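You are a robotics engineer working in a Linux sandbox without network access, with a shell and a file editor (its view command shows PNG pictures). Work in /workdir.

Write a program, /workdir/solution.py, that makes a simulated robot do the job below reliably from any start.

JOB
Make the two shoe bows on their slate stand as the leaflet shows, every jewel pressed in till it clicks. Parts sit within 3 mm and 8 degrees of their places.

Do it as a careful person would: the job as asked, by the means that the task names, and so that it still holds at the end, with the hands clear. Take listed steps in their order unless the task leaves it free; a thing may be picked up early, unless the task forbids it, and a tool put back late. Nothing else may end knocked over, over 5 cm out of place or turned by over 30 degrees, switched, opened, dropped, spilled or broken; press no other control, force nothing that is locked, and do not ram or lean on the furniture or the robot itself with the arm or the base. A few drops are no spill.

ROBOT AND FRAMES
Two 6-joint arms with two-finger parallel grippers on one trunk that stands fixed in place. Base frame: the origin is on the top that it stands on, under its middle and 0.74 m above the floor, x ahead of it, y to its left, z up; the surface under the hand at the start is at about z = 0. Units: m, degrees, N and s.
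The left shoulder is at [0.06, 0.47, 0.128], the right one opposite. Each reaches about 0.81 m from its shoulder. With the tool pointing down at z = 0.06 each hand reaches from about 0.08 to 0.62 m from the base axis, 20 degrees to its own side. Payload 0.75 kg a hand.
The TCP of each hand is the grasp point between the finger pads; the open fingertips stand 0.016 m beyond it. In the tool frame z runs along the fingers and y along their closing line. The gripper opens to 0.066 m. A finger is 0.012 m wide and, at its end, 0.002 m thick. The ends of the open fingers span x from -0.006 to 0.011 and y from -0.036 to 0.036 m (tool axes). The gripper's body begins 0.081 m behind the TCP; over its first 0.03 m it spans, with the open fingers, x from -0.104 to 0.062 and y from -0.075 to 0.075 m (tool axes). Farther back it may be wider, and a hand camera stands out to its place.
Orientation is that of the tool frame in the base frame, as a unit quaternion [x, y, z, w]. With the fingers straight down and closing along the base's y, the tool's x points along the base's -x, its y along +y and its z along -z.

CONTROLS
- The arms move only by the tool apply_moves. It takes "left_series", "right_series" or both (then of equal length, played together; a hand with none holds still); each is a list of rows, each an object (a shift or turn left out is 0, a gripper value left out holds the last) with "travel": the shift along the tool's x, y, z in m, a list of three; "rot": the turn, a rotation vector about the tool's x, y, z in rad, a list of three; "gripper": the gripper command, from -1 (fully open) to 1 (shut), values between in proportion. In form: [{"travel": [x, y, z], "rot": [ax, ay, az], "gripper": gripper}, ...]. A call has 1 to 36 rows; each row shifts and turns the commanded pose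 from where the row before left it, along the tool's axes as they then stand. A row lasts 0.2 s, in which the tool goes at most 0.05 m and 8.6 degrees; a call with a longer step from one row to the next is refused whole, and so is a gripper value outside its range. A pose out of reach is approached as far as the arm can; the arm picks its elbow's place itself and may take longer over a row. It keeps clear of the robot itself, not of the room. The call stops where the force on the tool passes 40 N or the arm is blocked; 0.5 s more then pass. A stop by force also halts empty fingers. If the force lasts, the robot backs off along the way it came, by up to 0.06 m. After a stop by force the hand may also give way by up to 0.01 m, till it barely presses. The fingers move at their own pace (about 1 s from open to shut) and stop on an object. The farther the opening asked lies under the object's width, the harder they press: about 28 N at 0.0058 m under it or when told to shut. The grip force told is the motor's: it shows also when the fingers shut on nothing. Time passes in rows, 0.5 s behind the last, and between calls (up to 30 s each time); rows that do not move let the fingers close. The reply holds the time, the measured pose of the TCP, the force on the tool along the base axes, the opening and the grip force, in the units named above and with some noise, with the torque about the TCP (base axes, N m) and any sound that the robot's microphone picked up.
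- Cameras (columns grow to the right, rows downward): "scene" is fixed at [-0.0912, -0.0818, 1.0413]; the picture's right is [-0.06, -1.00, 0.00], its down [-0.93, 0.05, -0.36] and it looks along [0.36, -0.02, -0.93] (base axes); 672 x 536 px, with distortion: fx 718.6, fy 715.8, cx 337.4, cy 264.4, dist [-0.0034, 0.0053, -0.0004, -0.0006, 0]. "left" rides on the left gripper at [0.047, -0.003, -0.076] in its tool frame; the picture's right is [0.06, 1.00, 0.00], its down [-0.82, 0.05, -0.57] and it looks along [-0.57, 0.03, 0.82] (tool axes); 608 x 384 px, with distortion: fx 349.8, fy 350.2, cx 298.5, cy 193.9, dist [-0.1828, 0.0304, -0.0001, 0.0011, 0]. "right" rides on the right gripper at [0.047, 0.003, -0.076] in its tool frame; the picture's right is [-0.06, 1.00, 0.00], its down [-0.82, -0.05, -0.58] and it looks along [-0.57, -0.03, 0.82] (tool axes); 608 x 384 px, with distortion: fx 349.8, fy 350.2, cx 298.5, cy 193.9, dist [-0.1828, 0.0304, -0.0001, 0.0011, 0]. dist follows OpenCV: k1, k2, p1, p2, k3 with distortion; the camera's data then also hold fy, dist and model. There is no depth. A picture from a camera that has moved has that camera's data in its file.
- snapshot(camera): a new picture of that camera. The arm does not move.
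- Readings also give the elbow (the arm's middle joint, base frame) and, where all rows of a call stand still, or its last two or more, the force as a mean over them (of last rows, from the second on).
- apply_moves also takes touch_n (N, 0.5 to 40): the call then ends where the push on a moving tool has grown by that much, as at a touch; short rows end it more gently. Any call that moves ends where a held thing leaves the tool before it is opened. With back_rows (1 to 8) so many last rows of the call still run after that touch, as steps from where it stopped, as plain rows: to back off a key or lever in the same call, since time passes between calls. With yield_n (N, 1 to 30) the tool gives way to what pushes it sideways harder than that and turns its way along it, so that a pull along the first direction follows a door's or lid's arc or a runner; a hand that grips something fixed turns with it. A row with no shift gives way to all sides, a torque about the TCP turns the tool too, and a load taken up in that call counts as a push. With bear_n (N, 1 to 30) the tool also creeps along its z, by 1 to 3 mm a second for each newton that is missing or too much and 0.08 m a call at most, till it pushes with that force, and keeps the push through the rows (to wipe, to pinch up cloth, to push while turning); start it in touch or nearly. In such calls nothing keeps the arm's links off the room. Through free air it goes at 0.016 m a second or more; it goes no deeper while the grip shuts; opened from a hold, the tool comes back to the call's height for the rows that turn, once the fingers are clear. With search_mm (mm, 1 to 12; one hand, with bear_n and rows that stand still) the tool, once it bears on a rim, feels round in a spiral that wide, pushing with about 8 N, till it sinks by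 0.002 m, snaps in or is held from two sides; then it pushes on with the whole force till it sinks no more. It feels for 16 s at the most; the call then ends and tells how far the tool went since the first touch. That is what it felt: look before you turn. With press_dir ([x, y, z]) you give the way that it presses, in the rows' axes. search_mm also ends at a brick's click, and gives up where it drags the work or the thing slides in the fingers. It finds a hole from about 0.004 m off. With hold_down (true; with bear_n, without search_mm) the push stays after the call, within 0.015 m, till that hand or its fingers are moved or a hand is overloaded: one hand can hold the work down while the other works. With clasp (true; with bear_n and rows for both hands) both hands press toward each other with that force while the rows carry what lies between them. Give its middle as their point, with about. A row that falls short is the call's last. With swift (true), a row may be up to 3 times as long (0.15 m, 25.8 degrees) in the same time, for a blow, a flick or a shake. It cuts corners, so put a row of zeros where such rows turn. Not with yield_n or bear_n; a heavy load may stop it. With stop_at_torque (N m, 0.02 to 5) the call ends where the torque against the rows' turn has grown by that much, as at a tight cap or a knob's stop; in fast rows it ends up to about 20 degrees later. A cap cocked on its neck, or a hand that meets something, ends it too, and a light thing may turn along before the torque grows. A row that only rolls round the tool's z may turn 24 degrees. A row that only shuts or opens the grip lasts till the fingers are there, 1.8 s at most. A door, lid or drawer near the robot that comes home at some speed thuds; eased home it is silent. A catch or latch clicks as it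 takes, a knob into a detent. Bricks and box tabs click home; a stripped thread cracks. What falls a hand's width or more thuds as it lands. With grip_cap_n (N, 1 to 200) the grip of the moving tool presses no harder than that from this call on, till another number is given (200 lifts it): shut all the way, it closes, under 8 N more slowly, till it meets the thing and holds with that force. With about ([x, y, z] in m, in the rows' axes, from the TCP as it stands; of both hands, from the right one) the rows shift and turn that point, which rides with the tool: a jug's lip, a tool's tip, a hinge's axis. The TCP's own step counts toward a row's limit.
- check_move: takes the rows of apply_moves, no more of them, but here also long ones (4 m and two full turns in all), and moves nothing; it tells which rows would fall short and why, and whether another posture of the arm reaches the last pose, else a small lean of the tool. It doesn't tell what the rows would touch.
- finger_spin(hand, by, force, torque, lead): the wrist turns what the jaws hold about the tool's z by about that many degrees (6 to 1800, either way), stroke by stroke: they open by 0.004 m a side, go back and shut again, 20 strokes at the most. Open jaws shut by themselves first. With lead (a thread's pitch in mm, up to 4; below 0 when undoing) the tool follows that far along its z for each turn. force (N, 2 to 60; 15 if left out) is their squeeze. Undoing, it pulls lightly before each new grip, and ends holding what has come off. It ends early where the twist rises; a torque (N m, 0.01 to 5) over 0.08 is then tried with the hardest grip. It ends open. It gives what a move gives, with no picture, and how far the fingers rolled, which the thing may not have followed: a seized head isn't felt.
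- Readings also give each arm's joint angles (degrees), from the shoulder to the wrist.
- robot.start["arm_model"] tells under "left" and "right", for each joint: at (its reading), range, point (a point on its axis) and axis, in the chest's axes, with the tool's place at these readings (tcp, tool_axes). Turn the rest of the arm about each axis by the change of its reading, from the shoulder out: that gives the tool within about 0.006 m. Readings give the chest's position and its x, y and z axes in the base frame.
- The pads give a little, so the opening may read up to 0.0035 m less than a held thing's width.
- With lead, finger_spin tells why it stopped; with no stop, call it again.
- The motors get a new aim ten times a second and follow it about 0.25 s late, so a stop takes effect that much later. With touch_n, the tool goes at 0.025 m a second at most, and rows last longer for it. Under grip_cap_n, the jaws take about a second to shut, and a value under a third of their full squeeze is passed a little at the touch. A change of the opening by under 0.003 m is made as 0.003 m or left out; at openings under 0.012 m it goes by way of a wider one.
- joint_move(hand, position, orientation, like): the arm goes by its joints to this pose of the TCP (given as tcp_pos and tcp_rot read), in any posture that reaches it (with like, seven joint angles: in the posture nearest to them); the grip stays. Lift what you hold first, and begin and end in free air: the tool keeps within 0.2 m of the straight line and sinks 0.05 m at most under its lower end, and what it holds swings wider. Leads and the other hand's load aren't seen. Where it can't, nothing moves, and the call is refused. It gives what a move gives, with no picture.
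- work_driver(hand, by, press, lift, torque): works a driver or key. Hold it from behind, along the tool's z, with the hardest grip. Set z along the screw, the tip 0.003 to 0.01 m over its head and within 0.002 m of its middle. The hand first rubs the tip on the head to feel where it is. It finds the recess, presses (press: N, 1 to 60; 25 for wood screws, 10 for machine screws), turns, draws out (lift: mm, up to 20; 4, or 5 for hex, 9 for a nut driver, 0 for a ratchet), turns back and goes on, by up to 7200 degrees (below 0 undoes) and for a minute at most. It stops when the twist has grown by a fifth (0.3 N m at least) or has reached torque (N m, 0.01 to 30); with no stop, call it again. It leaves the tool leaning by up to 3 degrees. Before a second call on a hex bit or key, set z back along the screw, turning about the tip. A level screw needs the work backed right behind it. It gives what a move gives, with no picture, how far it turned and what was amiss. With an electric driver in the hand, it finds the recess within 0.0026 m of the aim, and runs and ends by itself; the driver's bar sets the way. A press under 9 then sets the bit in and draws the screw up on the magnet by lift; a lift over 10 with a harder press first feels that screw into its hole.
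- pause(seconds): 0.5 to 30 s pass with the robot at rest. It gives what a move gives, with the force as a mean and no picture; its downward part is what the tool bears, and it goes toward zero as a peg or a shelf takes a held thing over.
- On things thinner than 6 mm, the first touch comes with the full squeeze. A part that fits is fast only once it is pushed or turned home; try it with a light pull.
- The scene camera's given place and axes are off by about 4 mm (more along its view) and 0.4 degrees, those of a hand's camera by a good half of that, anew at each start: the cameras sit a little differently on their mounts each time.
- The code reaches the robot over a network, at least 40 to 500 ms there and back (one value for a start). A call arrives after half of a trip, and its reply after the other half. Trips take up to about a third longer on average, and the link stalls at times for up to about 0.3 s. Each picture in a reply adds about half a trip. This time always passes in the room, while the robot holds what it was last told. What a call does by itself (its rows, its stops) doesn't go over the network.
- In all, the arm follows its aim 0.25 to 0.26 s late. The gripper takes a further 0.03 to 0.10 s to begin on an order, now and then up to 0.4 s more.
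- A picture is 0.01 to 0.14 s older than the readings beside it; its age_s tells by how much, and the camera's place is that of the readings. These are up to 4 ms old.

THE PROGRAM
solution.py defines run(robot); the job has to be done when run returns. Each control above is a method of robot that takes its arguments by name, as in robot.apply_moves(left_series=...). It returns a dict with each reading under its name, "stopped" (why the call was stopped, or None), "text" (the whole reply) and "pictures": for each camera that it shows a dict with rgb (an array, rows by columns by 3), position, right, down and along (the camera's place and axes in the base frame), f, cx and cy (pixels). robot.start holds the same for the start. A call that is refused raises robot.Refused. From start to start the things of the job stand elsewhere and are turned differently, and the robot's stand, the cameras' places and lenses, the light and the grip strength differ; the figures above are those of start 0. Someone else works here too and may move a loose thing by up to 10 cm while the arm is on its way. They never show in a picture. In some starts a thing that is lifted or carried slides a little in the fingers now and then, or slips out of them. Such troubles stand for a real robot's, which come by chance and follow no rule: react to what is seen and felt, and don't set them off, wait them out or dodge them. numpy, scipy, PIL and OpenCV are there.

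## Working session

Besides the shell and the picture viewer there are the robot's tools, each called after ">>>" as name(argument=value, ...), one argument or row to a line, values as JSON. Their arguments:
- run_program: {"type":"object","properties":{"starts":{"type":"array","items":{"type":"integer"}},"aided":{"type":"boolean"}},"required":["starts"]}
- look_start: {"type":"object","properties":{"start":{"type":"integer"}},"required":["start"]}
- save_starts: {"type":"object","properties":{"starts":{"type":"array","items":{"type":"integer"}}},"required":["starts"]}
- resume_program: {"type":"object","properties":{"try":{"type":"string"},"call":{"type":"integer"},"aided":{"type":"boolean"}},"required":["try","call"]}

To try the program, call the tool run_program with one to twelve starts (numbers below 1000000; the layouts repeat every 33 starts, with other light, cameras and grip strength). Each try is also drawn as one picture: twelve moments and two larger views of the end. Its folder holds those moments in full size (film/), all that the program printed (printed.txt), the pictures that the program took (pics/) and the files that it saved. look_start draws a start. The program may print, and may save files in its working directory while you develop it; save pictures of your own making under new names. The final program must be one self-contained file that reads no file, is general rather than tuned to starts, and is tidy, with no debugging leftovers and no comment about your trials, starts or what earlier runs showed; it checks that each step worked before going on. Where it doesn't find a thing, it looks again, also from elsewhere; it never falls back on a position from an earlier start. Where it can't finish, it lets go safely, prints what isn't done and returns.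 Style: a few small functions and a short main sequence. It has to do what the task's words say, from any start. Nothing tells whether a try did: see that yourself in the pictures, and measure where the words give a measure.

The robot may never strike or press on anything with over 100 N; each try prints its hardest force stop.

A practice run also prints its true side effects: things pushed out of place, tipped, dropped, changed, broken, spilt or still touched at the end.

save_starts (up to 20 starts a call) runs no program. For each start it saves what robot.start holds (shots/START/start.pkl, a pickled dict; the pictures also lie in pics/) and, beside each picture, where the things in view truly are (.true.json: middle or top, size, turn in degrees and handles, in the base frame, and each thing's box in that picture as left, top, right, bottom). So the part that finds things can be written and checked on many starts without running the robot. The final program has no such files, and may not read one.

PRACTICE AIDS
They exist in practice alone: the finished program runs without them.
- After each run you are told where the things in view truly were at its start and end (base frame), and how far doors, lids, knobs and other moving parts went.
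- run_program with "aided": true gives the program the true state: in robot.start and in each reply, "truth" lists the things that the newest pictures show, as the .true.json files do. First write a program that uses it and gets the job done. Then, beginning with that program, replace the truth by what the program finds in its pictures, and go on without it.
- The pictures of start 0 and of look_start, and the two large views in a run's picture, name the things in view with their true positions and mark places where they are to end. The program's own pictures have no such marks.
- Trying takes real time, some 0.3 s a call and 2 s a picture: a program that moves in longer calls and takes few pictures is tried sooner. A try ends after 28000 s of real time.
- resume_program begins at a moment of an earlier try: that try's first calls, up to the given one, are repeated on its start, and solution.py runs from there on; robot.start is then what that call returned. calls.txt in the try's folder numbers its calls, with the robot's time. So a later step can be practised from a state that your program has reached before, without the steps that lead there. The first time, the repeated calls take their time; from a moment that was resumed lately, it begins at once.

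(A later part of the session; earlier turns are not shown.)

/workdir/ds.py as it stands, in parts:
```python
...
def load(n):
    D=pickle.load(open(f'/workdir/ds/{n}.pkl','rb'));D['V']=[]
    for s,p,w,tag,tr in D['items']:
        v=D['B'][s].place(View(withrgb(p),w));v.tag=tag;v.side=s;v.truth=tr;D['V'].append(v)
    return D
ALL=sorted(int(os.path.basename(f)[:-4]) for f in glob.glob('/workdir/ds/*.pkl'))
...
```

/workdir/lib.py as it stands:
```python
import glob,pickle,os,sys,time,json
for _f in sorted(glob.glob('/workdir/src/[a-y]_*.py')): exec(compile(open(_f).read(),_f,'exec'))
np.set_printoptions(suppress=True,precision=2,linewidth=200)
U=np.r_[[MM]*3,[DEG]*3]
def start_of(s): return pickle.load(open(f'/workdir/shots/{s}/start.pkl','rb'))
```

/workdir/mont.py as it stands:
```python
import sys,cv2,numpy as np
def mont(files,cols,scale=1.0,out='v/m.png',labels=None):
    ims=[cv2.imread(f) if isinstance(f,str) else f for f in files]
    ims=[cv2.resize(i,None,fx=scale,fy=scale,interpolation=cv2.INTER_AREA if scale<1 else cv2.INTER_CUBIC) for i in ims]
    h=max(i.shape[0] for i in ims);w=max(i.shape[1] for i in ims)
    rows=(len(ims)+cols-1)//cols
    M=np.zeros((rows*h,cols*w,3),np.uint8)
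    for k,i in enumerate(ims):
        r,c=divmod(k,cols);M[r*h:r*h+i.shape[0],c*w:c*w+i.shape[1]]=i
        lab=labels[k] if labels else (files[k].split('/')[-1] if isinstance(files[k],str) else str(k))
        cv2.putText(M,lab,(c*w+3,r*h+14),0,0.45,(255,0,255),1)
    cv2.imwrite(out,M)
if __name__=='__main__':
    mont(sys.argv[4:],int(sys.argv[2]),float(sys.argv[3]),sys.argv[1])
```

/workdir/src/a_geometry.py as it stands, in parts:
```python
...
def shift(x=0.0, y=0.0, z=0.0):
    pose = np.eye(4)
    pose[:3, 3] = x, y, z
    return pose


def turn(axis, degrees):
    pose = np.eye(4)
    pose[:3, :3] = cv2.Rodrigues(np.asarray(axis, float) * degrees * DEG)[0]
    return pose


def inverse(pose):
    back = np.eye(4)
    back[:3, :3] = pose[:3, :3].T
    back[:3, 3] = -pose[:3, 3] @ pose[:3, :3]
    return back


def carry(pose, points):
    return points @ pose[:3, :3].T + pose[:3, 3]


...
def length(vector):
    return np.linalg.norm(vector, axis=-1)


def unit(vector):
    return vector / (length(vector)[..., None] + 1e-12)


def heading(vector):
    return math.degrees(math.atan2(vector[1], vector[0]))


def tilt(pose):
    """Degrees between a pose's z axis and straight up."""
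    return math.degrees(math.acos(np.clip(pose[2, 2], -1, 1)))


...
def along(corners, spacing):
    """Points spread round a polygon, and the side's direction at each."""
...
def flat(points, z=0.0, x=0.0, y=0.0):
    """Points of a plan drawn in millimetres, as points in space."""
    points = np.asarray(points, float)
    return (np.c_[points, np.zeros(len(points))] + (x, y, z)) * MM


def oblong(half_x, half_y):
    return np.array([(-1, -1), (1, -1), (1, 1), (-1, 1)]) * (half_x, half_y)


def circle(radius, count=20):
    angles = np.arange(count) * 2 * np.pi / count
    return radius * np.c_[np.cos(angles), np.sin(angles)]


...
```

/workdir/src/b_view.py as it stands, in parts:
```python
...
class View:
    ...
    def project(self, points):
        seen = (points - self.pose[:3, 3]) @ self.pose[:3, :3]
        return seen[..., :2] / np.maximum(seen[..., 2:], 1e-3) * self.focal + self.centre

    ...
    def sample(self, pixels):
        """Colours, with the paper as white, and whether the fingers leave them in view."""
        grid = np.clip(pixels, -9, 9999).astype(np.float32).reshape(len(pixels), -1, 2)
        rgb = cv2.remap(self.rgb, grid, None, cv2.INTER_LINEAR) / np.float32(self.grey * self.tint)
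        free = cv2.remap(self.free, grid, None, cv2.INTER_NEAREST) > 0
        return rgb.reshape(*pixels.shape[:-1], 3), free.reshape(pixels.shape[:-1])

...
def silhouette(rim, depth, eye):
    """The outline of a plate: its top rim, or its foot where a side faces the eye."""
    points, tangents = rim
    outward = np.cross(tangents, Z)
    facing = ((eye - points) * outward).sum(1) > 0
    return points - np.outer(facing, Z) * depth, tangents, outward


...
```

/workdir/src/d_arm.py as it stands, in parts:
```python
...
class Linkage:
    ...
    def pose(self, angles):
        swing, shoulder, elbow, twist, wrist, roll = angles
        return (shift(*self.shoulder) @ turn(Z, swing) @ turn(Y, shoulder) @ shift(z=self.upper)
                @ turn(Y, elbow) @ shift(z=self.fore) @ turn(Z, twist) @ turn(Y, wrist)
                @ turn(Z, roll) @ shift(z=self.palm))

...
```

```bash
cd /workdir; cat > t_x.py <<'E'
from ds import *
H={}
for n in ALL:
    D=load(n)
    for v in D['V']:
        for t in v.truth:
            nm=t['name'];c=t['centre']
            if 'jewel' in nm and t['tilt']<3:
                r=t['size'][0]*500;k='knot' if 'knot' in nm else 'green' if r<8 else 'yellow';P=c+np.vstack([flat(circle(r*.7,12),5),flat(circle(r*.3,6),8)])
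            elif 'tail' in nm or 'glitter' in nm:
                k='tail' if 'tail' in nm else 'blue' if c[1]>0 else 'red'
                if t['tilt']>1: continue
                Q=flat([(20,-12),(-20,-12),(14,-5),(-14,-5),(10,10),(-10,10),(0,15)],4.5) if k=='tail' else flat([(x,y) for x in(-55,-40,40,55) for y in(-18,18)],4)
                P=carry(shift(*c)@turn(Z,t['yaw']),Q)
            else: continue
            rgb,free=v.sample(v.project(P));H.setdefault(k,[]).append(rgb[free])
        for k,P in(('wood',flat([(x,y) for x in(-130,-100,210,222) for y in range(-180,180,20)])),('paper',BARE_PAPER[::7]),('slate',flat([(x,y) for x in(-40,0,40) for y in range(-150,150,20)],21))):
            rgb,free=v.sample(v.project(P));H.setdefault(k,[]).append(rgb[free])
pc=(2,10,25,50,75,90,98)
for k,C in H.items():
    C=np.float32(np.vstack(C));h,s,val=cv2.cvtColor(C[None],cv2.COLOR_RGB2HSV)[0].T
    if k in('red','knot'): h=(h+180)%360-180
    print(k,len(C),'\n  h',np.percentile(h,pc).round(),'s',np.percentile(s,pc),'v',np.percentile(val,pc))
E
python3 t_x.py
```

```text
tail 483 
  h [40. 43. 45. 47. 48. 49. 50.] s [0.12 0.42 0.56 0.75 0.89 0.96 1.  ] v [0.42 0.52 0.59 0.7  0.87 1.04 1.12]
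red 491 
  h [-9. -3. -0.  2.  4.  7. 22.] s [0.31 0.47 0.66 0.83 0.93 0.97 1.  ] v [0.29 0.34 0.39 0.45 0.53 0.61 0.96]
blue 558 
  h [216. 217. 218. 219. 222. 226. 242.] s [0.16 0.48 0.73 0.85 0.91 0.96 0.98] v [0.46 0.54 0.6  0.67 0.74 0.82 1.  ]
knot 3923 
  h [-68. -45. -37. -32. -27. -23. -17.] s [0.24 0.4  0.44 0.48 0.54 0.63 0.76] v [0.39 0.52 0.64 0.78 0.9  0.99 1.1 ]
green 7550 
  h [120. 135. 140. 145. 148. 151. 155.] s [0.27 0.48 0.68 0.87 0.96 0.99 1.  ] v [0.26 0.36 0.43 0.53 0.62 0.71 0.83]
yellow 7433 
  h [44. 47. 49. 50. 51. 52. 55.] s [0.22 0.58 0.74 0.88 0.96 0.99 1.  ] v [0.4  0.55 0.65 0.79 0.91 0.98 1.05]
wood 7470 
  h [ 29.  32.  34.  36.  37.  40. 245.] s [0.12 0.17 0.21 0.27 0.31 0.38 0.57] v [0.39 0.56 0.72 0.85 0.99 1.04 1.08]
paper 12237 
  h [  7.  33.  48. 183. 227. 269. 349.] s [0.   0.   0.01 0.02 0.04 0.13 0.9 ] v [0.41 0.6  0.76 0.94 1.   1.03 1.07]
slate 4270 
  h [122. 215. 219. 223. 226. 229. 241.] s [0.07 0.12 0.16 0.18 0.2  0.23 0.29] v [0.11 0.18 0.28 0.39 0.44 0.48 0.51]
```

```bash
cd /workdir; ls runs/011_start0/pics/*.png | tr '\n' ' '; cat runs/011_start0/solution.py | head -80; cat exp.py
```

```text
runs/011_start0/pics/000_left.png runs/011_start0/pics/000_right.png runs/011_start0/pics/000_scene.png runs/011_start0/pics/003_right.png runs/011_start0/pics/006_right.png runs/011_start0/pics/008_right.png runs/011_start0/pics/011_right.png runs/011_start0/pics/013_right.png runs/011_start0/pics/016_right.png runs/011_start0/pics/018_right.png runs/011_start0/pics/023_right.png runs/011_start0/pics/027_right.png runs/011_start0/pics/032_right.png runs/011_start0/pics/035_right.png runs/011_start0/pics/039_right.png runs/011_start0/pics/044_right.png runs/011_start0/pics/048_right.png runs/011_start0/pics/053_right.png runs/011_start0/pics/056_right.png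 runs/011_start0/pics/060_right.png runs/011_start0/pics/065_right.png runs/011_start0/pics/069_right.png runs/011_start0/pics/077_right.png runs/011_start0/pics/079_right.png runs/011_start0/pics/090_right.png runs/011_start0/pics/096_right.png runs/011_start0/pics/103_right.png runs/011_start0/pics/106_right.png runs/011_start0/pics/114_right.png runs/011_start0/pics/116_right.png runs/011_start0/pics/126_right.png runs/011_start0/pics/131_right.png runs/011_start0/pics/139_right.png runs/011_start0/pics/142_right.png runs/011_start0/pics/146_right.png runs/011_start0/pics/148_right.png runs/011_start0/pics/159_right.png runs/011_start0/pics/164_right.png runs/011_start0/pics/169_right.png runs/011_start0/pics/172_right.png runs/011_start0/pics/175_right.png runs/011_start0/pics/178_right.png runs/011_start0/pics/186_right.png runs/011_start0/pics/192_right.png import sys; sys.path.insert(0,'/workdir')
from exp import *
def run(robot):
    robot=Tap(robot);T=robot.start['truth'];sy=-.08
    L,a=Arm(robot,'left'),Arm(robot,'right')
    L.move(hand(.25,.38,.22));calibrate(a)
    jobs=[((.275,-.339),hand(.0197,-.0327,.003,112.7,0),.034,(0,21.1)),((.4,-.453),hand(0,0,.003,180,0),.046,(0,30.1)),((.416,-.211),hand(0,0,.003,180,0),.046,(0,42.1)),
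          ((.37,-.11),None,.034,(26.5,42.1)),((.396,-.011),None,.038,(51,42.1)),((.461,-.204),None,.034,(-26.5,42.1))]
    for (x,y),grasp,w,(dy,z) in jobs:
        t=near(T,x,y);p=tpose(t,sy);goal=shift(POST_X*MM,(dy-POST_Y)*MM,z*MM)@turn(Z,-90)
        if grasp is None: p[:3,:3]=turn(Z,-90)[:3,:3];grasp=hand(0,0,.003,180,0)
        g=p@grasp;P(t['name'],a.angles_for(g),a.angles_for(goal@grasp))
        settle(a,raised(g,.018),1.5*MM,raised(g,.07),width=w);sink(a,a.here[2,3]-g[2,3]);rep(a,'down');a.picture()
        a.send([a.aim],width=0);rep(a,'shut');held=inverse(p)@a.here;held=held@shift(y=(inverse(held)@grasp)[1,3]);P(difference(held,grasp)/U)
        if a.width<.01 or a.width>.031: return
        a.move(raised(g,.09));rep(a,'lift');a.picture()
        h=goal@held;clear=max(46-z,0)*MM+.004
        settle(a,raised(h,clear),.5*MM,raised(h,clear+.05));a.picture();P(near(robot.last,.3,-.163+dy*MM))
        sink(a,a.here[2,3]-h[2,3]);rep(a,'sunk');P('   err',difference(a.here,h)/U);a.picture();P(near(robot.last,.3,-.163+dy*MM))
        if z>40:
            for k in range(9):
                sink(a,.002);rep(a,'press %d'%k)
                if 'click' in a.reading['text'] or a.force[2]>32: break
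            a.picture();a.move(h)
        a.send([a.aim],width=w-.004);rep(a,'open');a.move(raised(h,.07));a.send([a.aim],width=.066);a.picture()
        P([(t['name'],t['centre'],t['yaw'],t['tilt']) for t in robot.last if abs(t['centre'][0]-.29)<.03])
        if any(t['centre'][2]>.07 for t in robot.last): return
from lib import *
from tap import Tap
out=open('log.txt','w',1);P=lambda *a:print(*a,file=out)
def calibrate(a,foot=None):
    s=a.sign
    a.move(hand(.27,.08*s,.2,0,-15));V=[a.picture()];sc,F=seek_slate(V[0]);a.foot=inverse(F);a.learn(V[0])
    for x,y,d,yaw,pit in((.1,.1,.18,0,-10),(.0175,.083,.12,-90,15),(.0175,.083,.12,60,-10),(.05,.165,.07,-45,0),(-.05,.165,.07,0,-20),(0.03,0.03,.1,-90,25)):
        g=a.vantage((x,s*y,.02),d,yaw*s,pit)
        if not a.reaches(g): continue
        a.move(g);V.append(a.picture());a.learn(V[-1])
    a.fit_mount(V);a.adjust()
def tpose(t,sy):
    T=shift(t['centre'][0]-.283,t['centre'][1]-sy,t['foot_top_z'][0])@turn(Z,t['yaw'])
    return T@shift(y=.0235) if 'tail' in t['name'] else T
def near(T,x,y): return min(T,key=lambda t:math.hypot(t['centre'][0]-x,t['centre'][1]-y))
def extra(r):
    return [l for l in r['text'].split('\n') if not l.startswith(('left','right_','right j','chest','time_s','stops so'))]
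def rep(a,t): P(t,'tip',a.here[:3,3]/MM,'w %.1f'%(a.width/MM),'F',a.force,a.reading[a.side+'_grasp_force'],a.reading['time_s'],extra(a.reading))
def settle(a,g,tol=.5*MM,up=.015):
    a.aim=a.read
    a.move(raised(g,up),g);
    for k in range(4):
        e=difference(g,a.here);P('   settle',e/U)
        if length(e[:2])<tol and abs(e[2])<1.5*MM: break
        a.aim=a.read;a.move(raised(g,up),g)
    a.aim=a.read
def settle(a,g,tol=.5*MM,*before,width=None):
    a.swoop(raised(g,.008),*before,width=width)
    for k in range(4):
        a.swoop(g,raised(a.here,.02))
        e=difference(g,a.here);P('   settle',e/U)
        if length(e[:2])<tol and abs(e[2])<2*MM: break
def sink(a,dz,stride=.005):
    n=math.ceil(dz/stride);a.send([raised(a.aim,-dz*(k+1)/n) for k in range(n)])
```

```bash
cd /workdir/runs/011_start0/pics; python3 /workdir/mont.py /workdir/v/m.png 3 1 0{32,53,77}_right.png {103,106,139,169,175,192}_right.png
```

```text
(no output)
```

View /workdir/v/m.png

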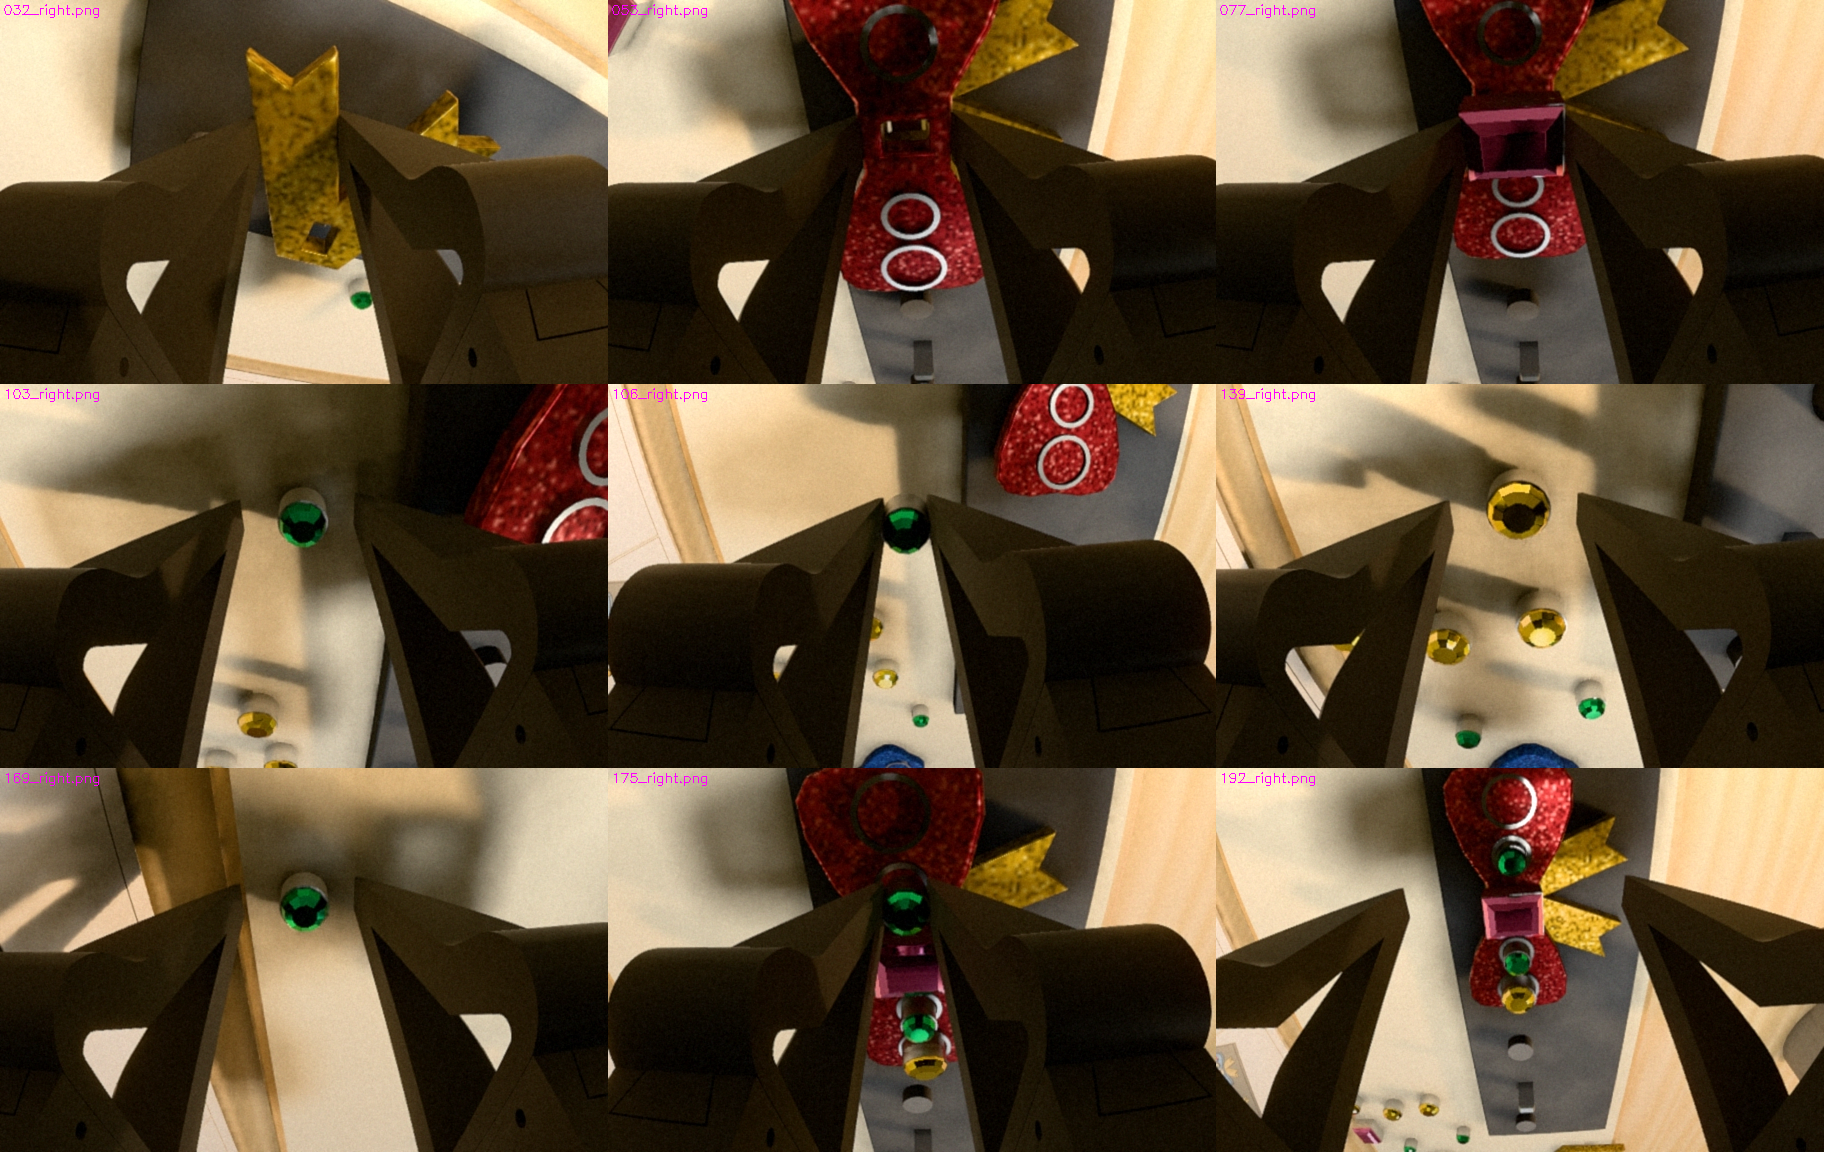

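```bash
cd /workdir; cat > t_x.py <<'E'
from ds import *
from mont import mont
from scipy.ndimage import median_filter
ims=[];lab=[]
for n in ALL:
    D=load(n);V=[v for v in D['V'] if v.tag!='odd'];t0=time.time()
    x,y=np.meshgrid(np.arange(.25,-.1,-.002),np.arange(.45,-.45,-.002),indexing='ij');acc=0;wt=1e-9
    for v in V:
        P=np.dstack([x,y,np.full_like(x,.012)]);rgb,free=v.sample(v.project(P))
        r,g,b=np.moveaxis(np.log(rgb+.1),-1,0);f=np.dstack([(r+g+b)/9,b-r,g-r]).astype(np.float32)
        m=np.dstack([median_filter(f[...,k],(1,31)) for k in range(3)])
        odd=length(f-m)
        free=cv2.erode(np.uint8(free),np.ones((3,9)))
        ray=v.pose[:3,3]-P;d=length(ray);w=free*(ray[...,2]/d**2)**2*(ray[...,2]/d)**4
        acc=acc+np.minimum(odd,.3)*w;wt=wt+w
    m=cv2.GaussianBlur(acc/wt,(0,0),1.5);im=cv2.cvtColor(np.uint8(np.clip(m*900,0,255)),cv2.COLOR_GRAY2BGR)
    for t in D['T']:
        if 'jewel' in t['name'] and t['tilt']>3:
            i,j=int((.25-t['centre'][0])/.002),int((.45-t['centre'][1])/.002);cv2.circle(im,(j,i),12,(0,0,255));print(n,t['tilt'],m[i-3:i+4,j-3:j+4].max().round(2),round(time.time()-t0,1))
    ims.append(im);lab.append(str(n))
mont(ims,3,1.2,'v/m.png',lab)
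E
python3 t_x.py | tr '\n' ';'
```

```text
3 29 0.3 1.1;3 139 0.3 1.1;4 90 0.27 1.0;6 139 0.29 1.0;7 129 0.29 1.0;8 180 0.24 1.0;10 121 0.27 1.0;14 180 0.21 1.0;14 90 0.27 1.0;15 180 0.23 1.0;18 180 0.28 0.9;20 140 0.29 1.0;22 128 0.29 0.9;23 90 0.28 1.0;26 180 0.24 1.0;26 180 0.23 1.0;27 137 0.28 0.9;28 169 0.22 1.0;28 90 0.29 1.0;
```

View /workdir/v/m.png

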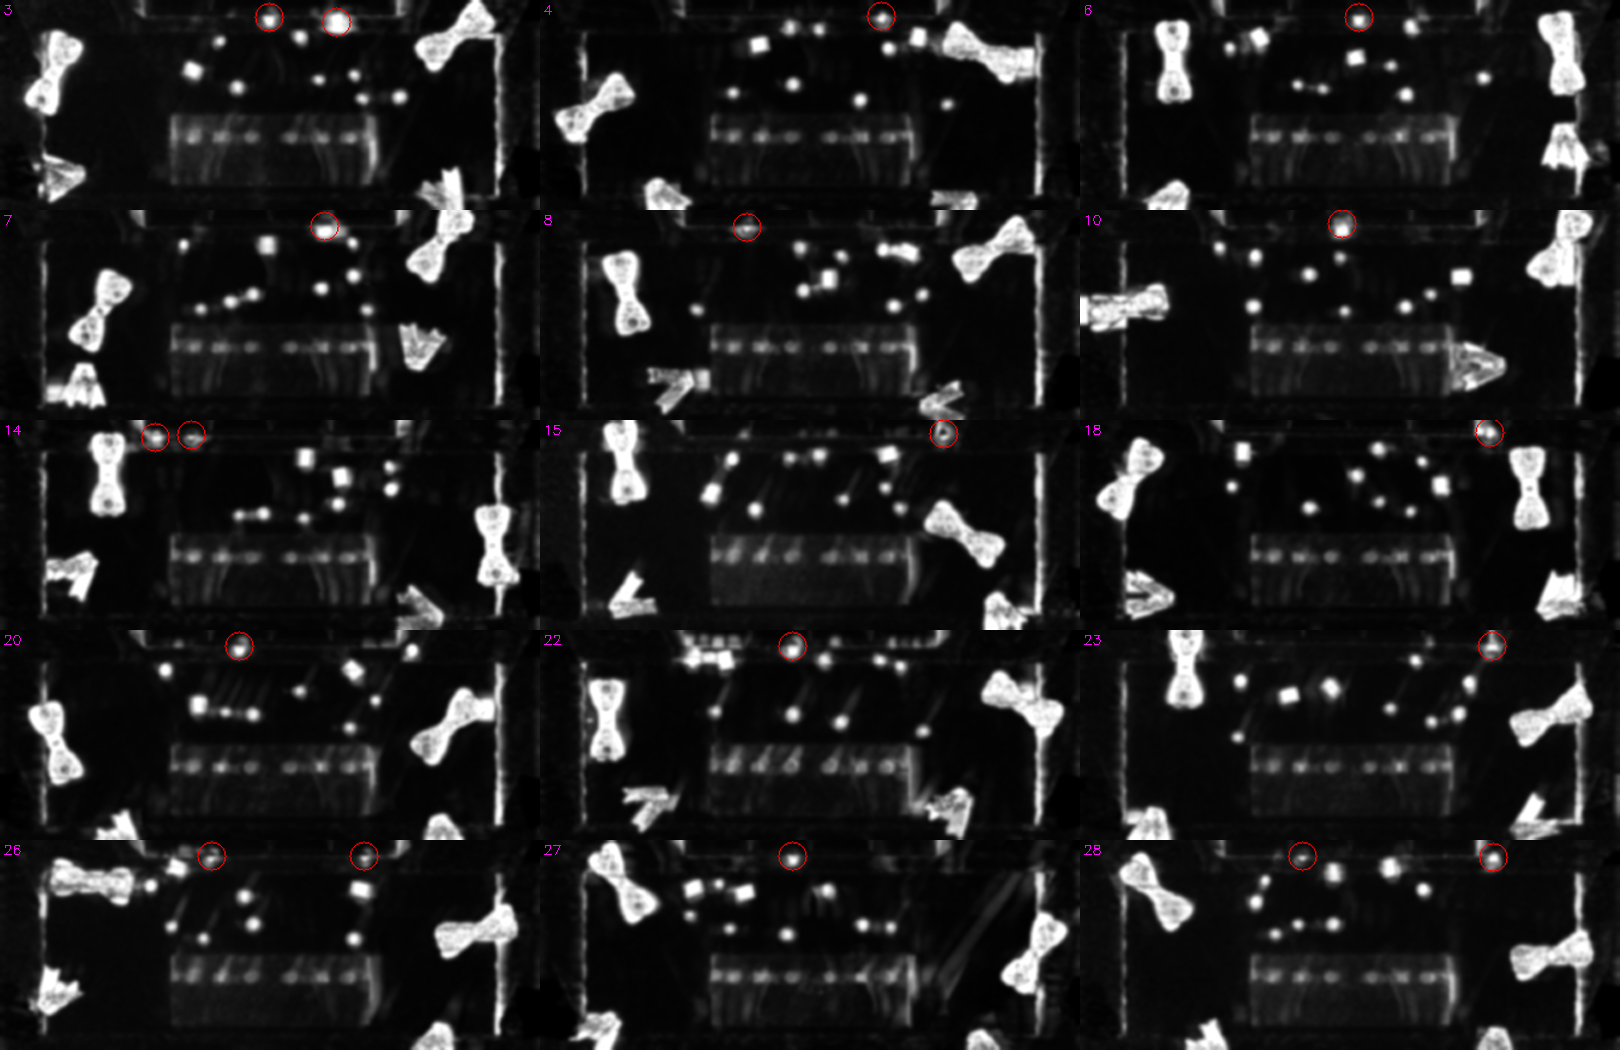

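```bash
cd /workdir; cat > src/f_kinds.py <<'E'
# ------------------------------------------------------------------ the parts
# A part's frame has its origin in the middle of its foot (or hole) and z up.

def colour(hue, span, strength):
    """A tone that goes from 0 to 1 where a picture has this hue."""
    def tone(rgb):
        h, s, v = cv2.cvtColor(np.float32(rgb).reshape(1, -1, 3), cv2.COLOR_RGB2HSV)[0].T
        near = np.clip((span - abs((h - hue + 180) % 360 - 180)) / 8 + 0.5, 0, 1)
        return (near * np.clip((s * v / (v + 0.04) - strength) / 0.3 + 0.5, 0, 1)).reshape(rgb.shape[:-1])
    return tone


def filled(outline, heights):
    """Points that fill an outline at these heights."""
    grid = np.array(list(product(np.arange(-70, 70.1, 1.4), repeat=2)))
    contour = np.float32(outline)
    grid = grid[[cv2.pointPolygonTest(contour, tuple(point), False) > 0 for point in grid]]
    edge = along(flat(outline), 1.4 * MM)[0][:, :2] / MM
    return np.vstack([flat(np.vstack([grid, edge]), height) for height in heights])


class Plate:
    """A tail or a bow."""

    def __init__(self, name, count, tone, plan, thickness, rings, turns, grips):
        self.name, self.count, self.tone, self.plan = name, count, tone, plan
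        self.thickness, self.turns, self.grips = thickness * MM, turns, grips
        self.rim = along(flat(plan, thickness), 2.5 * MM)
        self.rings = [along(flat(circle(radius)[::way], RING_TOP, x), 3 * MM)
                      for x, inner in rings for radius, way in ((inner, 1), (inner + 1.7, -1))]
        self.cloud = filled(plan, (0, RING_TOP if rings else thickness))
        self.middle = self.cloud.mean(0)

    def outline(self, eye, view):
        edges = [silhouette(self.rim, self.thickness, eye)] + [silhouette(ring, 0, eye) for ring in self.rings]
        return [(self.tone, *map(np.vstack, zip(*edges)))]


class Jewel:
    """A mirror-bright body under a coloured crown, as a stack of rings."""

    def __init__(self, name, count, tone, girdle, shoulder, table, turns, grips):
        self.name, self.count, self.tone, self.turns, self.grips = name, count, tone, turns, grips
        self.plan, self.round = girdle, len(girdle) > 4
        self.cloud = np.vstack([filled(girdle, (0, 5, 10)), filled(shoulder, [13.3]), filled(table, [16])])
        self.middle = np.array([0, 0, 7 * MM])
        rings = np.array([flat(girdle * 0, 0), flat(girdle), flat(girdle, 10), flat(shoulder, 13.3),
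                          flat(table, 16), flat(table * 0, 16)])
        ahead = np.roll(rings, -1, axis=1)
        areas = np.cross(ahead[:-1] - rings[1:], ahead[1:] - rings[:-1]) / 2
        edges = [(rings[k, i], ahead[k, i], areas[k - 1, i], areas[k, i], k < 3)
                 for k in range(1, 5) for i in range(len(girdle))]
        edges += [(rings[k, i], rings[k + 1, i], areas[k, i - 1], areas[k, i], not self.round)
                  for k in range(1, 4) for i in range(len(girdle))]
        if not self.round:
            socket = flat(oblong(4.4, 6.4))
            edges += [(socket[i - 1], socket[i], -Z, -Z, True) for i in range(4)]
        self.points, self.tangents, *self.sides, self.sharp = map(np.array, zip(*[
            (a + (b - a) * (k + 0.5) / count, (b - a) / count, *rest) for a, b, *rest in edges
            for count in [math.ceil(length(b - a) / (2.5 * MM))] for k in range(count)]))
        parts = [0.5] if self.round else np.arange(0.1, 1, 0.2)
        self.spots = np.vstack([(ring + (after - ring) * part).reshape(-1, 3) for part in parts
                                for ring, after in [(0.55 * rings[2:5] + 0.45 * rings[3:],
                                                     0.55 * ahead[2:5] + 0.45 * ahead[3:])]])
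        self.areas = np.vstack([areas[2:].reshape(-1, 3) / len(parts)] * len(parts))
        self.girth, self.area = length(ahead[2] - rings[2]).sum(), length(areas[0]).sum()


def mirrored(half, axis):
    return np.vstack([half, np.multiply(half, axis)[::-1]])


RING_TOP, INNER_RING, OUTER_RING = 12.0, 26.0, 50.0
GOLD_TONE = colour(53, 13, 0.46)
TAIL_PLAN = mirrored([(0.1, -14.8), (18.3, -60), (26.3, -46.5), (40, -51.5), (12, 13)], (-1, 1))
BOW_PLAN = mirrored(mirrored([(64.5, 0.1), (66, 12), (64, 22.5), (58, 27.8), (45, 27.7), (28, 22),
                              (11, 12.7)], (-1, 1)), (1, -1))
BOW_RINGS = [(side * x, radius) for side in (1, -1) for x, radius in ((INNER_RING, 7.7), (OUTER_RING, 10))]
TAIL = Plate("tail", 2, GOLD_TONE, TAIL_PLAN, 9, [], [0],
             [(side * 19.7, -32.7, side * 22.7 + 90, 22.5, 34) for side in (1, -1)])
RED, BLUE = (Plate(name, 1, tone, BOW_PLAN, 10, BOW_RINGS, [0, 180], [(0, 0, 0, 26, 46)])
             for name, tone in (("red bow", colour(2, 18, 0.42)), ("blue bow", colour(220, 25, 0.44))))
KNOT = Jewel("knot jewel", 2, colour(320, 28, 0.28), oblong(11, 14), oblong(8.8, 11.8), oblong(5.8, 8.8),
             [0, 180], [(0, 0, 0, 28, 44), (0, 0, 90, 22, 38)])
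GREEN, YELLOW = (Jewel(name, 4, tone, circle(radius), circle(0.82 * radius), circle(0.52 * radius),
                       range(0, 360, 15), [(0, 0, 0, 2 * radius, 2 * radius + 16)])
                 for name, tone, radius in (("green jewel", colour(140, 40, 0.35), 7),
                                            ("yellow jewel", GOLD_TONE, 9.5)))
KINDS = TAIL, RED, BLUE, KNOT, GREEN, YELLOW


class Part:
    def __init__(self, kind, pose):
        self.kind, self.pose, self.place = kind, pose, None

    @property
    def middle(self):
        return carry(self.pose, self.kind.middle)


E
cat > src/g_jewels.py <<'E'
# ------------------------------------------------------ how a jewel is lying

class Glimpse:
    """A cut-out of a view round a spot, as maps of its edges' directions and of a crown's colour."""

    HALF, PER_METRE = 90, 3000

    def __init__(self, view, spot, kind, blur):
        self.view, self.middle = view, view.project(spot)
        self.zoom = self.PER_METRE * carry(inverse(view.pose), spot)[2] / view.focal
        steps = np.arange(-self.HALF, self.HALF + 1) / self.zoom
        rgb, free = view.sample(np.dstack(np.meshgrid(steps, steps)) + self.middle)
        soft = cv2.GaussianBlur(np.log(rgb + 0.12), (0, 0), max(0.9, 0.8 * self.zoom))
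        down, right = np.gradient(soft * max(1, self.zoom), axis=(0, 1))
        xx, xy, yy = (np.mean(a * b, -1) for a, b in ((right, right), (right, down), (down, down)))
        energy = xx + yy + 0.018 ** 2
        tone = kind.tone(rgb)
        crown = tone - (1 - tone) * np.clip((rgb.max(-1) - 0.12) / 0.25, 0, 1)
        maps = np.dstack([(yy - xx) / energy, -2 * xy / energy, crown]) * free[..., None]
        self.maps = cv2.GaussianBlur(np.float32(maps), (0, 0), blur * self.PER_METRE)
        self.shown = free[60:-60, 60:-60].mean()

    def project(self, points):
        return (self.view.project(points) - self.middle) * self.zoom + self.HALF

    def score(self, kind, pose, shifts):
        """How well a jewel at a pose, and at each shift from it, explains the cut-out."""
        eye = unit(carry(inverse(pose), self.view.pose[:3, 3]) - kind.middle)
        first, second = (side @ eye > 0 for side in kind.sides)
        shown, facing = (first != second) | (kind.sharp & first), kind.areas @ eye > 0
        pixels = self.project(carry(pose, np.vstack([kind.points[shown], kind.spots[facing]])))
        ends = self.project(carry(pose, kind.points[shown] + kind.tangents[shown]))
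        run = (ends - pixels[:len(ends)]) @ (1, 1j) / (kind.girth * self.PER_METRE)
        doubled = run * run / (abs(run) + 1e-9)
        weights = np.zeros((len(pixels), 3), np.float32)
        weights[:len(run), 0], weights[:len(run), 1] = doubled.real, doubled.imag
        weights[len(run):, 2] = kind.areas[facing] @ eye / kind.area
        moves = self.project(carry(pose, kind.middle) + np.vstack([[0, 0, 0], shifts]))
        grid = np.float32(moves[1:] - moves[0])[:, None] + np.float32(pixels)
        found = cv2.remap(self.maps, grid, None, cv2.INTER_LINEAR)
        return found.reshape(len(shifts), -1) @ weights.ravel() - 0.12 * abs(run).sum()


def lattice(reach, step, heights=(0,)):
    steps = np.arange(-round(reach / step), round(reach / step) + 1) * step
    return np.array(list(product(steps, steps, heights)))


def best_shift(kind, glimpses, pose, shifts):
    scores = sum(glimpse.score(kind, pose, shifts) for glimpse in glimpses)
    scores /= max(0.5, sum(glimpse.shown for glimpse in glimpses))
    return scores.max(), shift(*shifts[scores.argmax()]) @ pose


def polish(kind, glimpses, pose, axes, angles, rise):
    """Climb to the best pose nearby, turning about these axes by less and less."""
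    for angle in angles:
        step = angle / 12 * MM
        shifts = lattice(2 * step, step, np.unique(rise * step * np.arange(-1, 2)))
        for axis in axes or [Z * 0]:
            pivot = shift(*carry(pose, kind.middle))
            score, pose = max((best_shift(kind, glimpses, pivot @ turn(axis, way) @ inverse(pivot) @ pose, shifts)
                               for way in (0, angle, -angle)[:3 if axes else 1]), key=lambda pair: pair[0])
    return score, pose


def attitudes(kind, tipped):
    """Ways that a jewel may be turned."""
    for lean in range(0, 181 if tipped else 1, 15):
        for swing in np.linspace(0, 360, max(1, round(24 * math.sin(lean * DEG))), endpoint=False):
            for spin in [0] if kind.round else range(0, 180, 15):
                yield turn(Z, swing) @ turn(Y, lean) @ turn(Z, spin)


def seek_jewel(kind, views, spot, floors, reach, tipped):
    """The score and pose of a jewel that rests on one of the floors near a spot."""
    coarse, fine = ([Glimpse(view, spot, kind, blur * MM) for view in views] for blur in (0.7, 0.3))
    shifts = lattice(reach, 1.5 * MM, floors)
    found = []
    for attitude in attitudes(kind, tipped):
        middle = carry(attitude, kind.middle)
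        pose = shift(*spot[:2] - middle[:2], -(kind.cloud @ attitude[2, :3]).min()) @ attitude
        found.append(best_shift(kind, coarse, pose, shifts))
    axes = [X, Y] * tipped + [Z] * (tipped or not kind.round)
    found = sorted(found, key=lambda pair: -pair[0])[:12 if tipped else 2]
    return max((polish(kind, fine, pose, axes, (8, 8, 4, 4, 2), tipped) for _, pose in found),
               key=lambda pair: pair[0])


E
git mv 2>/dev/null; mv src/g_ground.py src/h_ground.py; mv src/h_cell.py src/j_cell.py
cat > vis.py <<'E'
from lib import *
def draw(v,kind,pose,im=None,half=45,col=(255,0,255),z=3):
    c=v.project(carry(pose,kind.middle))
    if isinstance(kind,Jewel):
        eye=unit(carry(inverse(pose),v.pose[:3,3])-kind.middle);a,b=(s@eye>0 for s in kind.sides);P=kind.points[(a!=b)|(kind.sharp&a)]
    else: P=np.vstack([o[1] for o in kind.outline(carry(inverse(pose),v.pose[:3,3]),v)])
    M=np.array([[z,0,(half-c[0])*z],[0,z,(half-c[1])*z]],float)
    im=cv2.warpAffine(v.rgb[...,::-1],M,(int(2*half*z),int(2*half*z)),flags=cv2.INTER_CUBIC)
    for p in v.project(carry(pose,P)): cv2.circle(im,tuple(np.int32((M[:,:2]@p+M[:,2]).clip(-99,9999)*4)),4,col,-1,cv2.LINE_AA,2)
    return im
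E
cat > t_j.py <<'E'
from ds import *
from mont import mont
from vis import draw
ims=[];lab=[];rng=np.random.default_rng(0)
for n in ALL:
    D=load(n);O=[v for v in D['V'] if v.tag=='odd']
    odd=[t for t in D['T'] if 'jewel' in t['name'] and (t['tilt']>3 or t['centre'][0]>.495-.283)]
    for k,t in enumerate(odd):
        V=O[3*k:3*k+3];c=t['centre'];kind=KNOT if 'knot' in t['name'] else GREEN if t['size'][0]<.016 else YELLOW
        spot=c+np.r_[rng.uniform(-.005,.005,2),0];spot[2]=.009;out=[]
        for K in(KNOT,GREEN,YELLOW):
            if K is KNOT and kind is not KNOT and len(sys.argv)<2: continue
            t0=time.time();s,p=seek_jewel(K,V,spot,[0],9*MM,True);out.append('%s %.2f'%(K.name[0],s))
            if K is kind: best=p;dt=time.time()-t0
        f=seek_jewel(GREEN,V,spot+(0,.03,0),[0],9*MM,True)[0]
        print(n,kind.name[0],t['tilt'],round(tilt(best)),round(heading(best[:,2])),(carry(best,np.array([0,0,.008]))-c)/MM,out,'false %.2f'%f,'%.1fs'%dt,[round(Glimpse(v,spot,K,MM).shown,1) for v in V])
        for v in V: ims.append(draw(v,kind,best,half=36,z=2.5));lab.append(f'{n} {t["tilt"]}')
mont(ims,9,1,'v/m.png',lab)
E
python3 t_j.py
```

```text
3 k 29 30 4 [-0.13 -0.1   0.43] ['k 1.07', 'g 0.45', 'y 0.77'] false 0.18 3.2s [np.float64(1.0), np.float64(1.0), np.float64(1.0)]
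3 y 139 140 17 [ 0.85  0.52 -1.07] ['g 0.53', 'y 1.00'] false 0.15 0.5s [np.float64(1.0), np.float64(1.0), np.float64(1.0)]
4 g 90 85 -16 [ 0.09 -0.65 -0.41] ['g 0.87', 'y 0.44'] false 0.10 0.5s [np.float64(1.0), np.float64(1.0), np.float64(1.0)]
6 y 139 170 -40 [ 0.03 -0.48 -4.32] ['g 0.53', 'y 0.88'] false 0.10 0.5s [np.float64(0.4), np.float64(1.0), np.float64(0.9)]
7 k 129 129 0 [ 0.38  0.02 -0.95] ['k 1.21', 'g 0.37', 'y 0.45'] false 0.28 3.1s [np.float64(0.8), np.float64(1.0), np.float64(1.0)]
8 g 180 179 56 [ 0.17 -0.29 -0.89] ['g 0.88', 'y 0.55'] false 0.07 0.4s [np.float64(1.0), np.float64(1.0), np.float64(1.0)]
10 k 121 121 2 [-0.4  -0.13 -0.67] ['k 1.28', 'g 0.33', 'y 0.35'] false 0.20 3.2s [np.float64(1.0), np.float64(1.0), np.float64(1.0)]
14 g 180 171 23 [ 0.27 -0.19 -1.21] ['g 0.88', 'y 0.57'] false 0.16 0.4s [np.float64(1.0), np.float64(1.0), np.float64(1.0)]
14 y 90 83 2 [ 1.62 -0.88  0.34] ['g 0.45', 'y 0.76'] false 0.02 0.5s [np.float64(1.0), np.float64(1.0), np.float64(1.0)]
15 y 180 171 -30 [ 0.3   1.48 -0.55] ['g 0.61', 'y 1.09'] false 0.16 0.5s [np.float64(1.0), np.float64(1.0), np.float64(1.0)]
18 y 180 177 -24 [-0.17  0.55 -0.39] ['g 0.53', 'y 1.08'] false 0.23 0.5s [np.float64(1.0), np.float64(1.0), np.float64(1.0)]
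20 y 140 138 0 [ 0.38 -0.86 -0.21] ['g 0.48', 'y 1.10'] false 0.10 0.5s [np.float64(0.2), np.float64(1.0), np.float64(1.0)]
20 y 0 1 132 [-0.36  0.52  1.19] ['g 0.89', 'y 1.51'] false 0.13 0.6s [np.float64(0.4), np.float64(1.0), np.float64(1.0)]
22 y 128 130 10 [-0.28  0.78 -0.42] ['g 0.66', 'y 1.09'] false 0.15 0.5s [np.float64(1.0), np.float64(1.0), np.float64(1.0)]
23 y 90 86 -4 [0.35 0.44 0.29] ['g 0.47', 'y 0.79'] false 0.20 0.5s [np.float64(1.0), np.float64(1.0), np.float64(1.0)]
26 g 180 179 -175 [ 0.2  -0.78 -1.05] ['g 1.17', 'y 0.66'] false 0.33 0.4s [np.float64(0.8), np.float64(1.0), np.float64(0.5)]
26 g 180 175 -35 [-0.42 -0.16 -0.72] ['g 0.92', 'y 0.46'] false 0.24 0.5s [np.float64(0.3), np.float64(1.0), np.float64(1.0)]
27 y 137 137 6 [ 1.1  -0.16 -1.34] ['g 0.70', 'y 1.06'] false 0.15 0.5s [np.float64(0.2), np.float64(1.0), np.float64(1.0)]
28 g 169 167 -6 [ 0.25  0.71 -1.07] ['g 1.11', 'y 0.52'] false 0.15 0.4s [np.float64(1.0), np.float64(1.0), np.float64(1.0)]
28 y 90 86 0 [0.   0.08 0.79] ['g 0.46', 'y 0.96'] false 0.25 0.5s [np.float64(1.0), np.float64(1.0), np.float64(1.0)]
```

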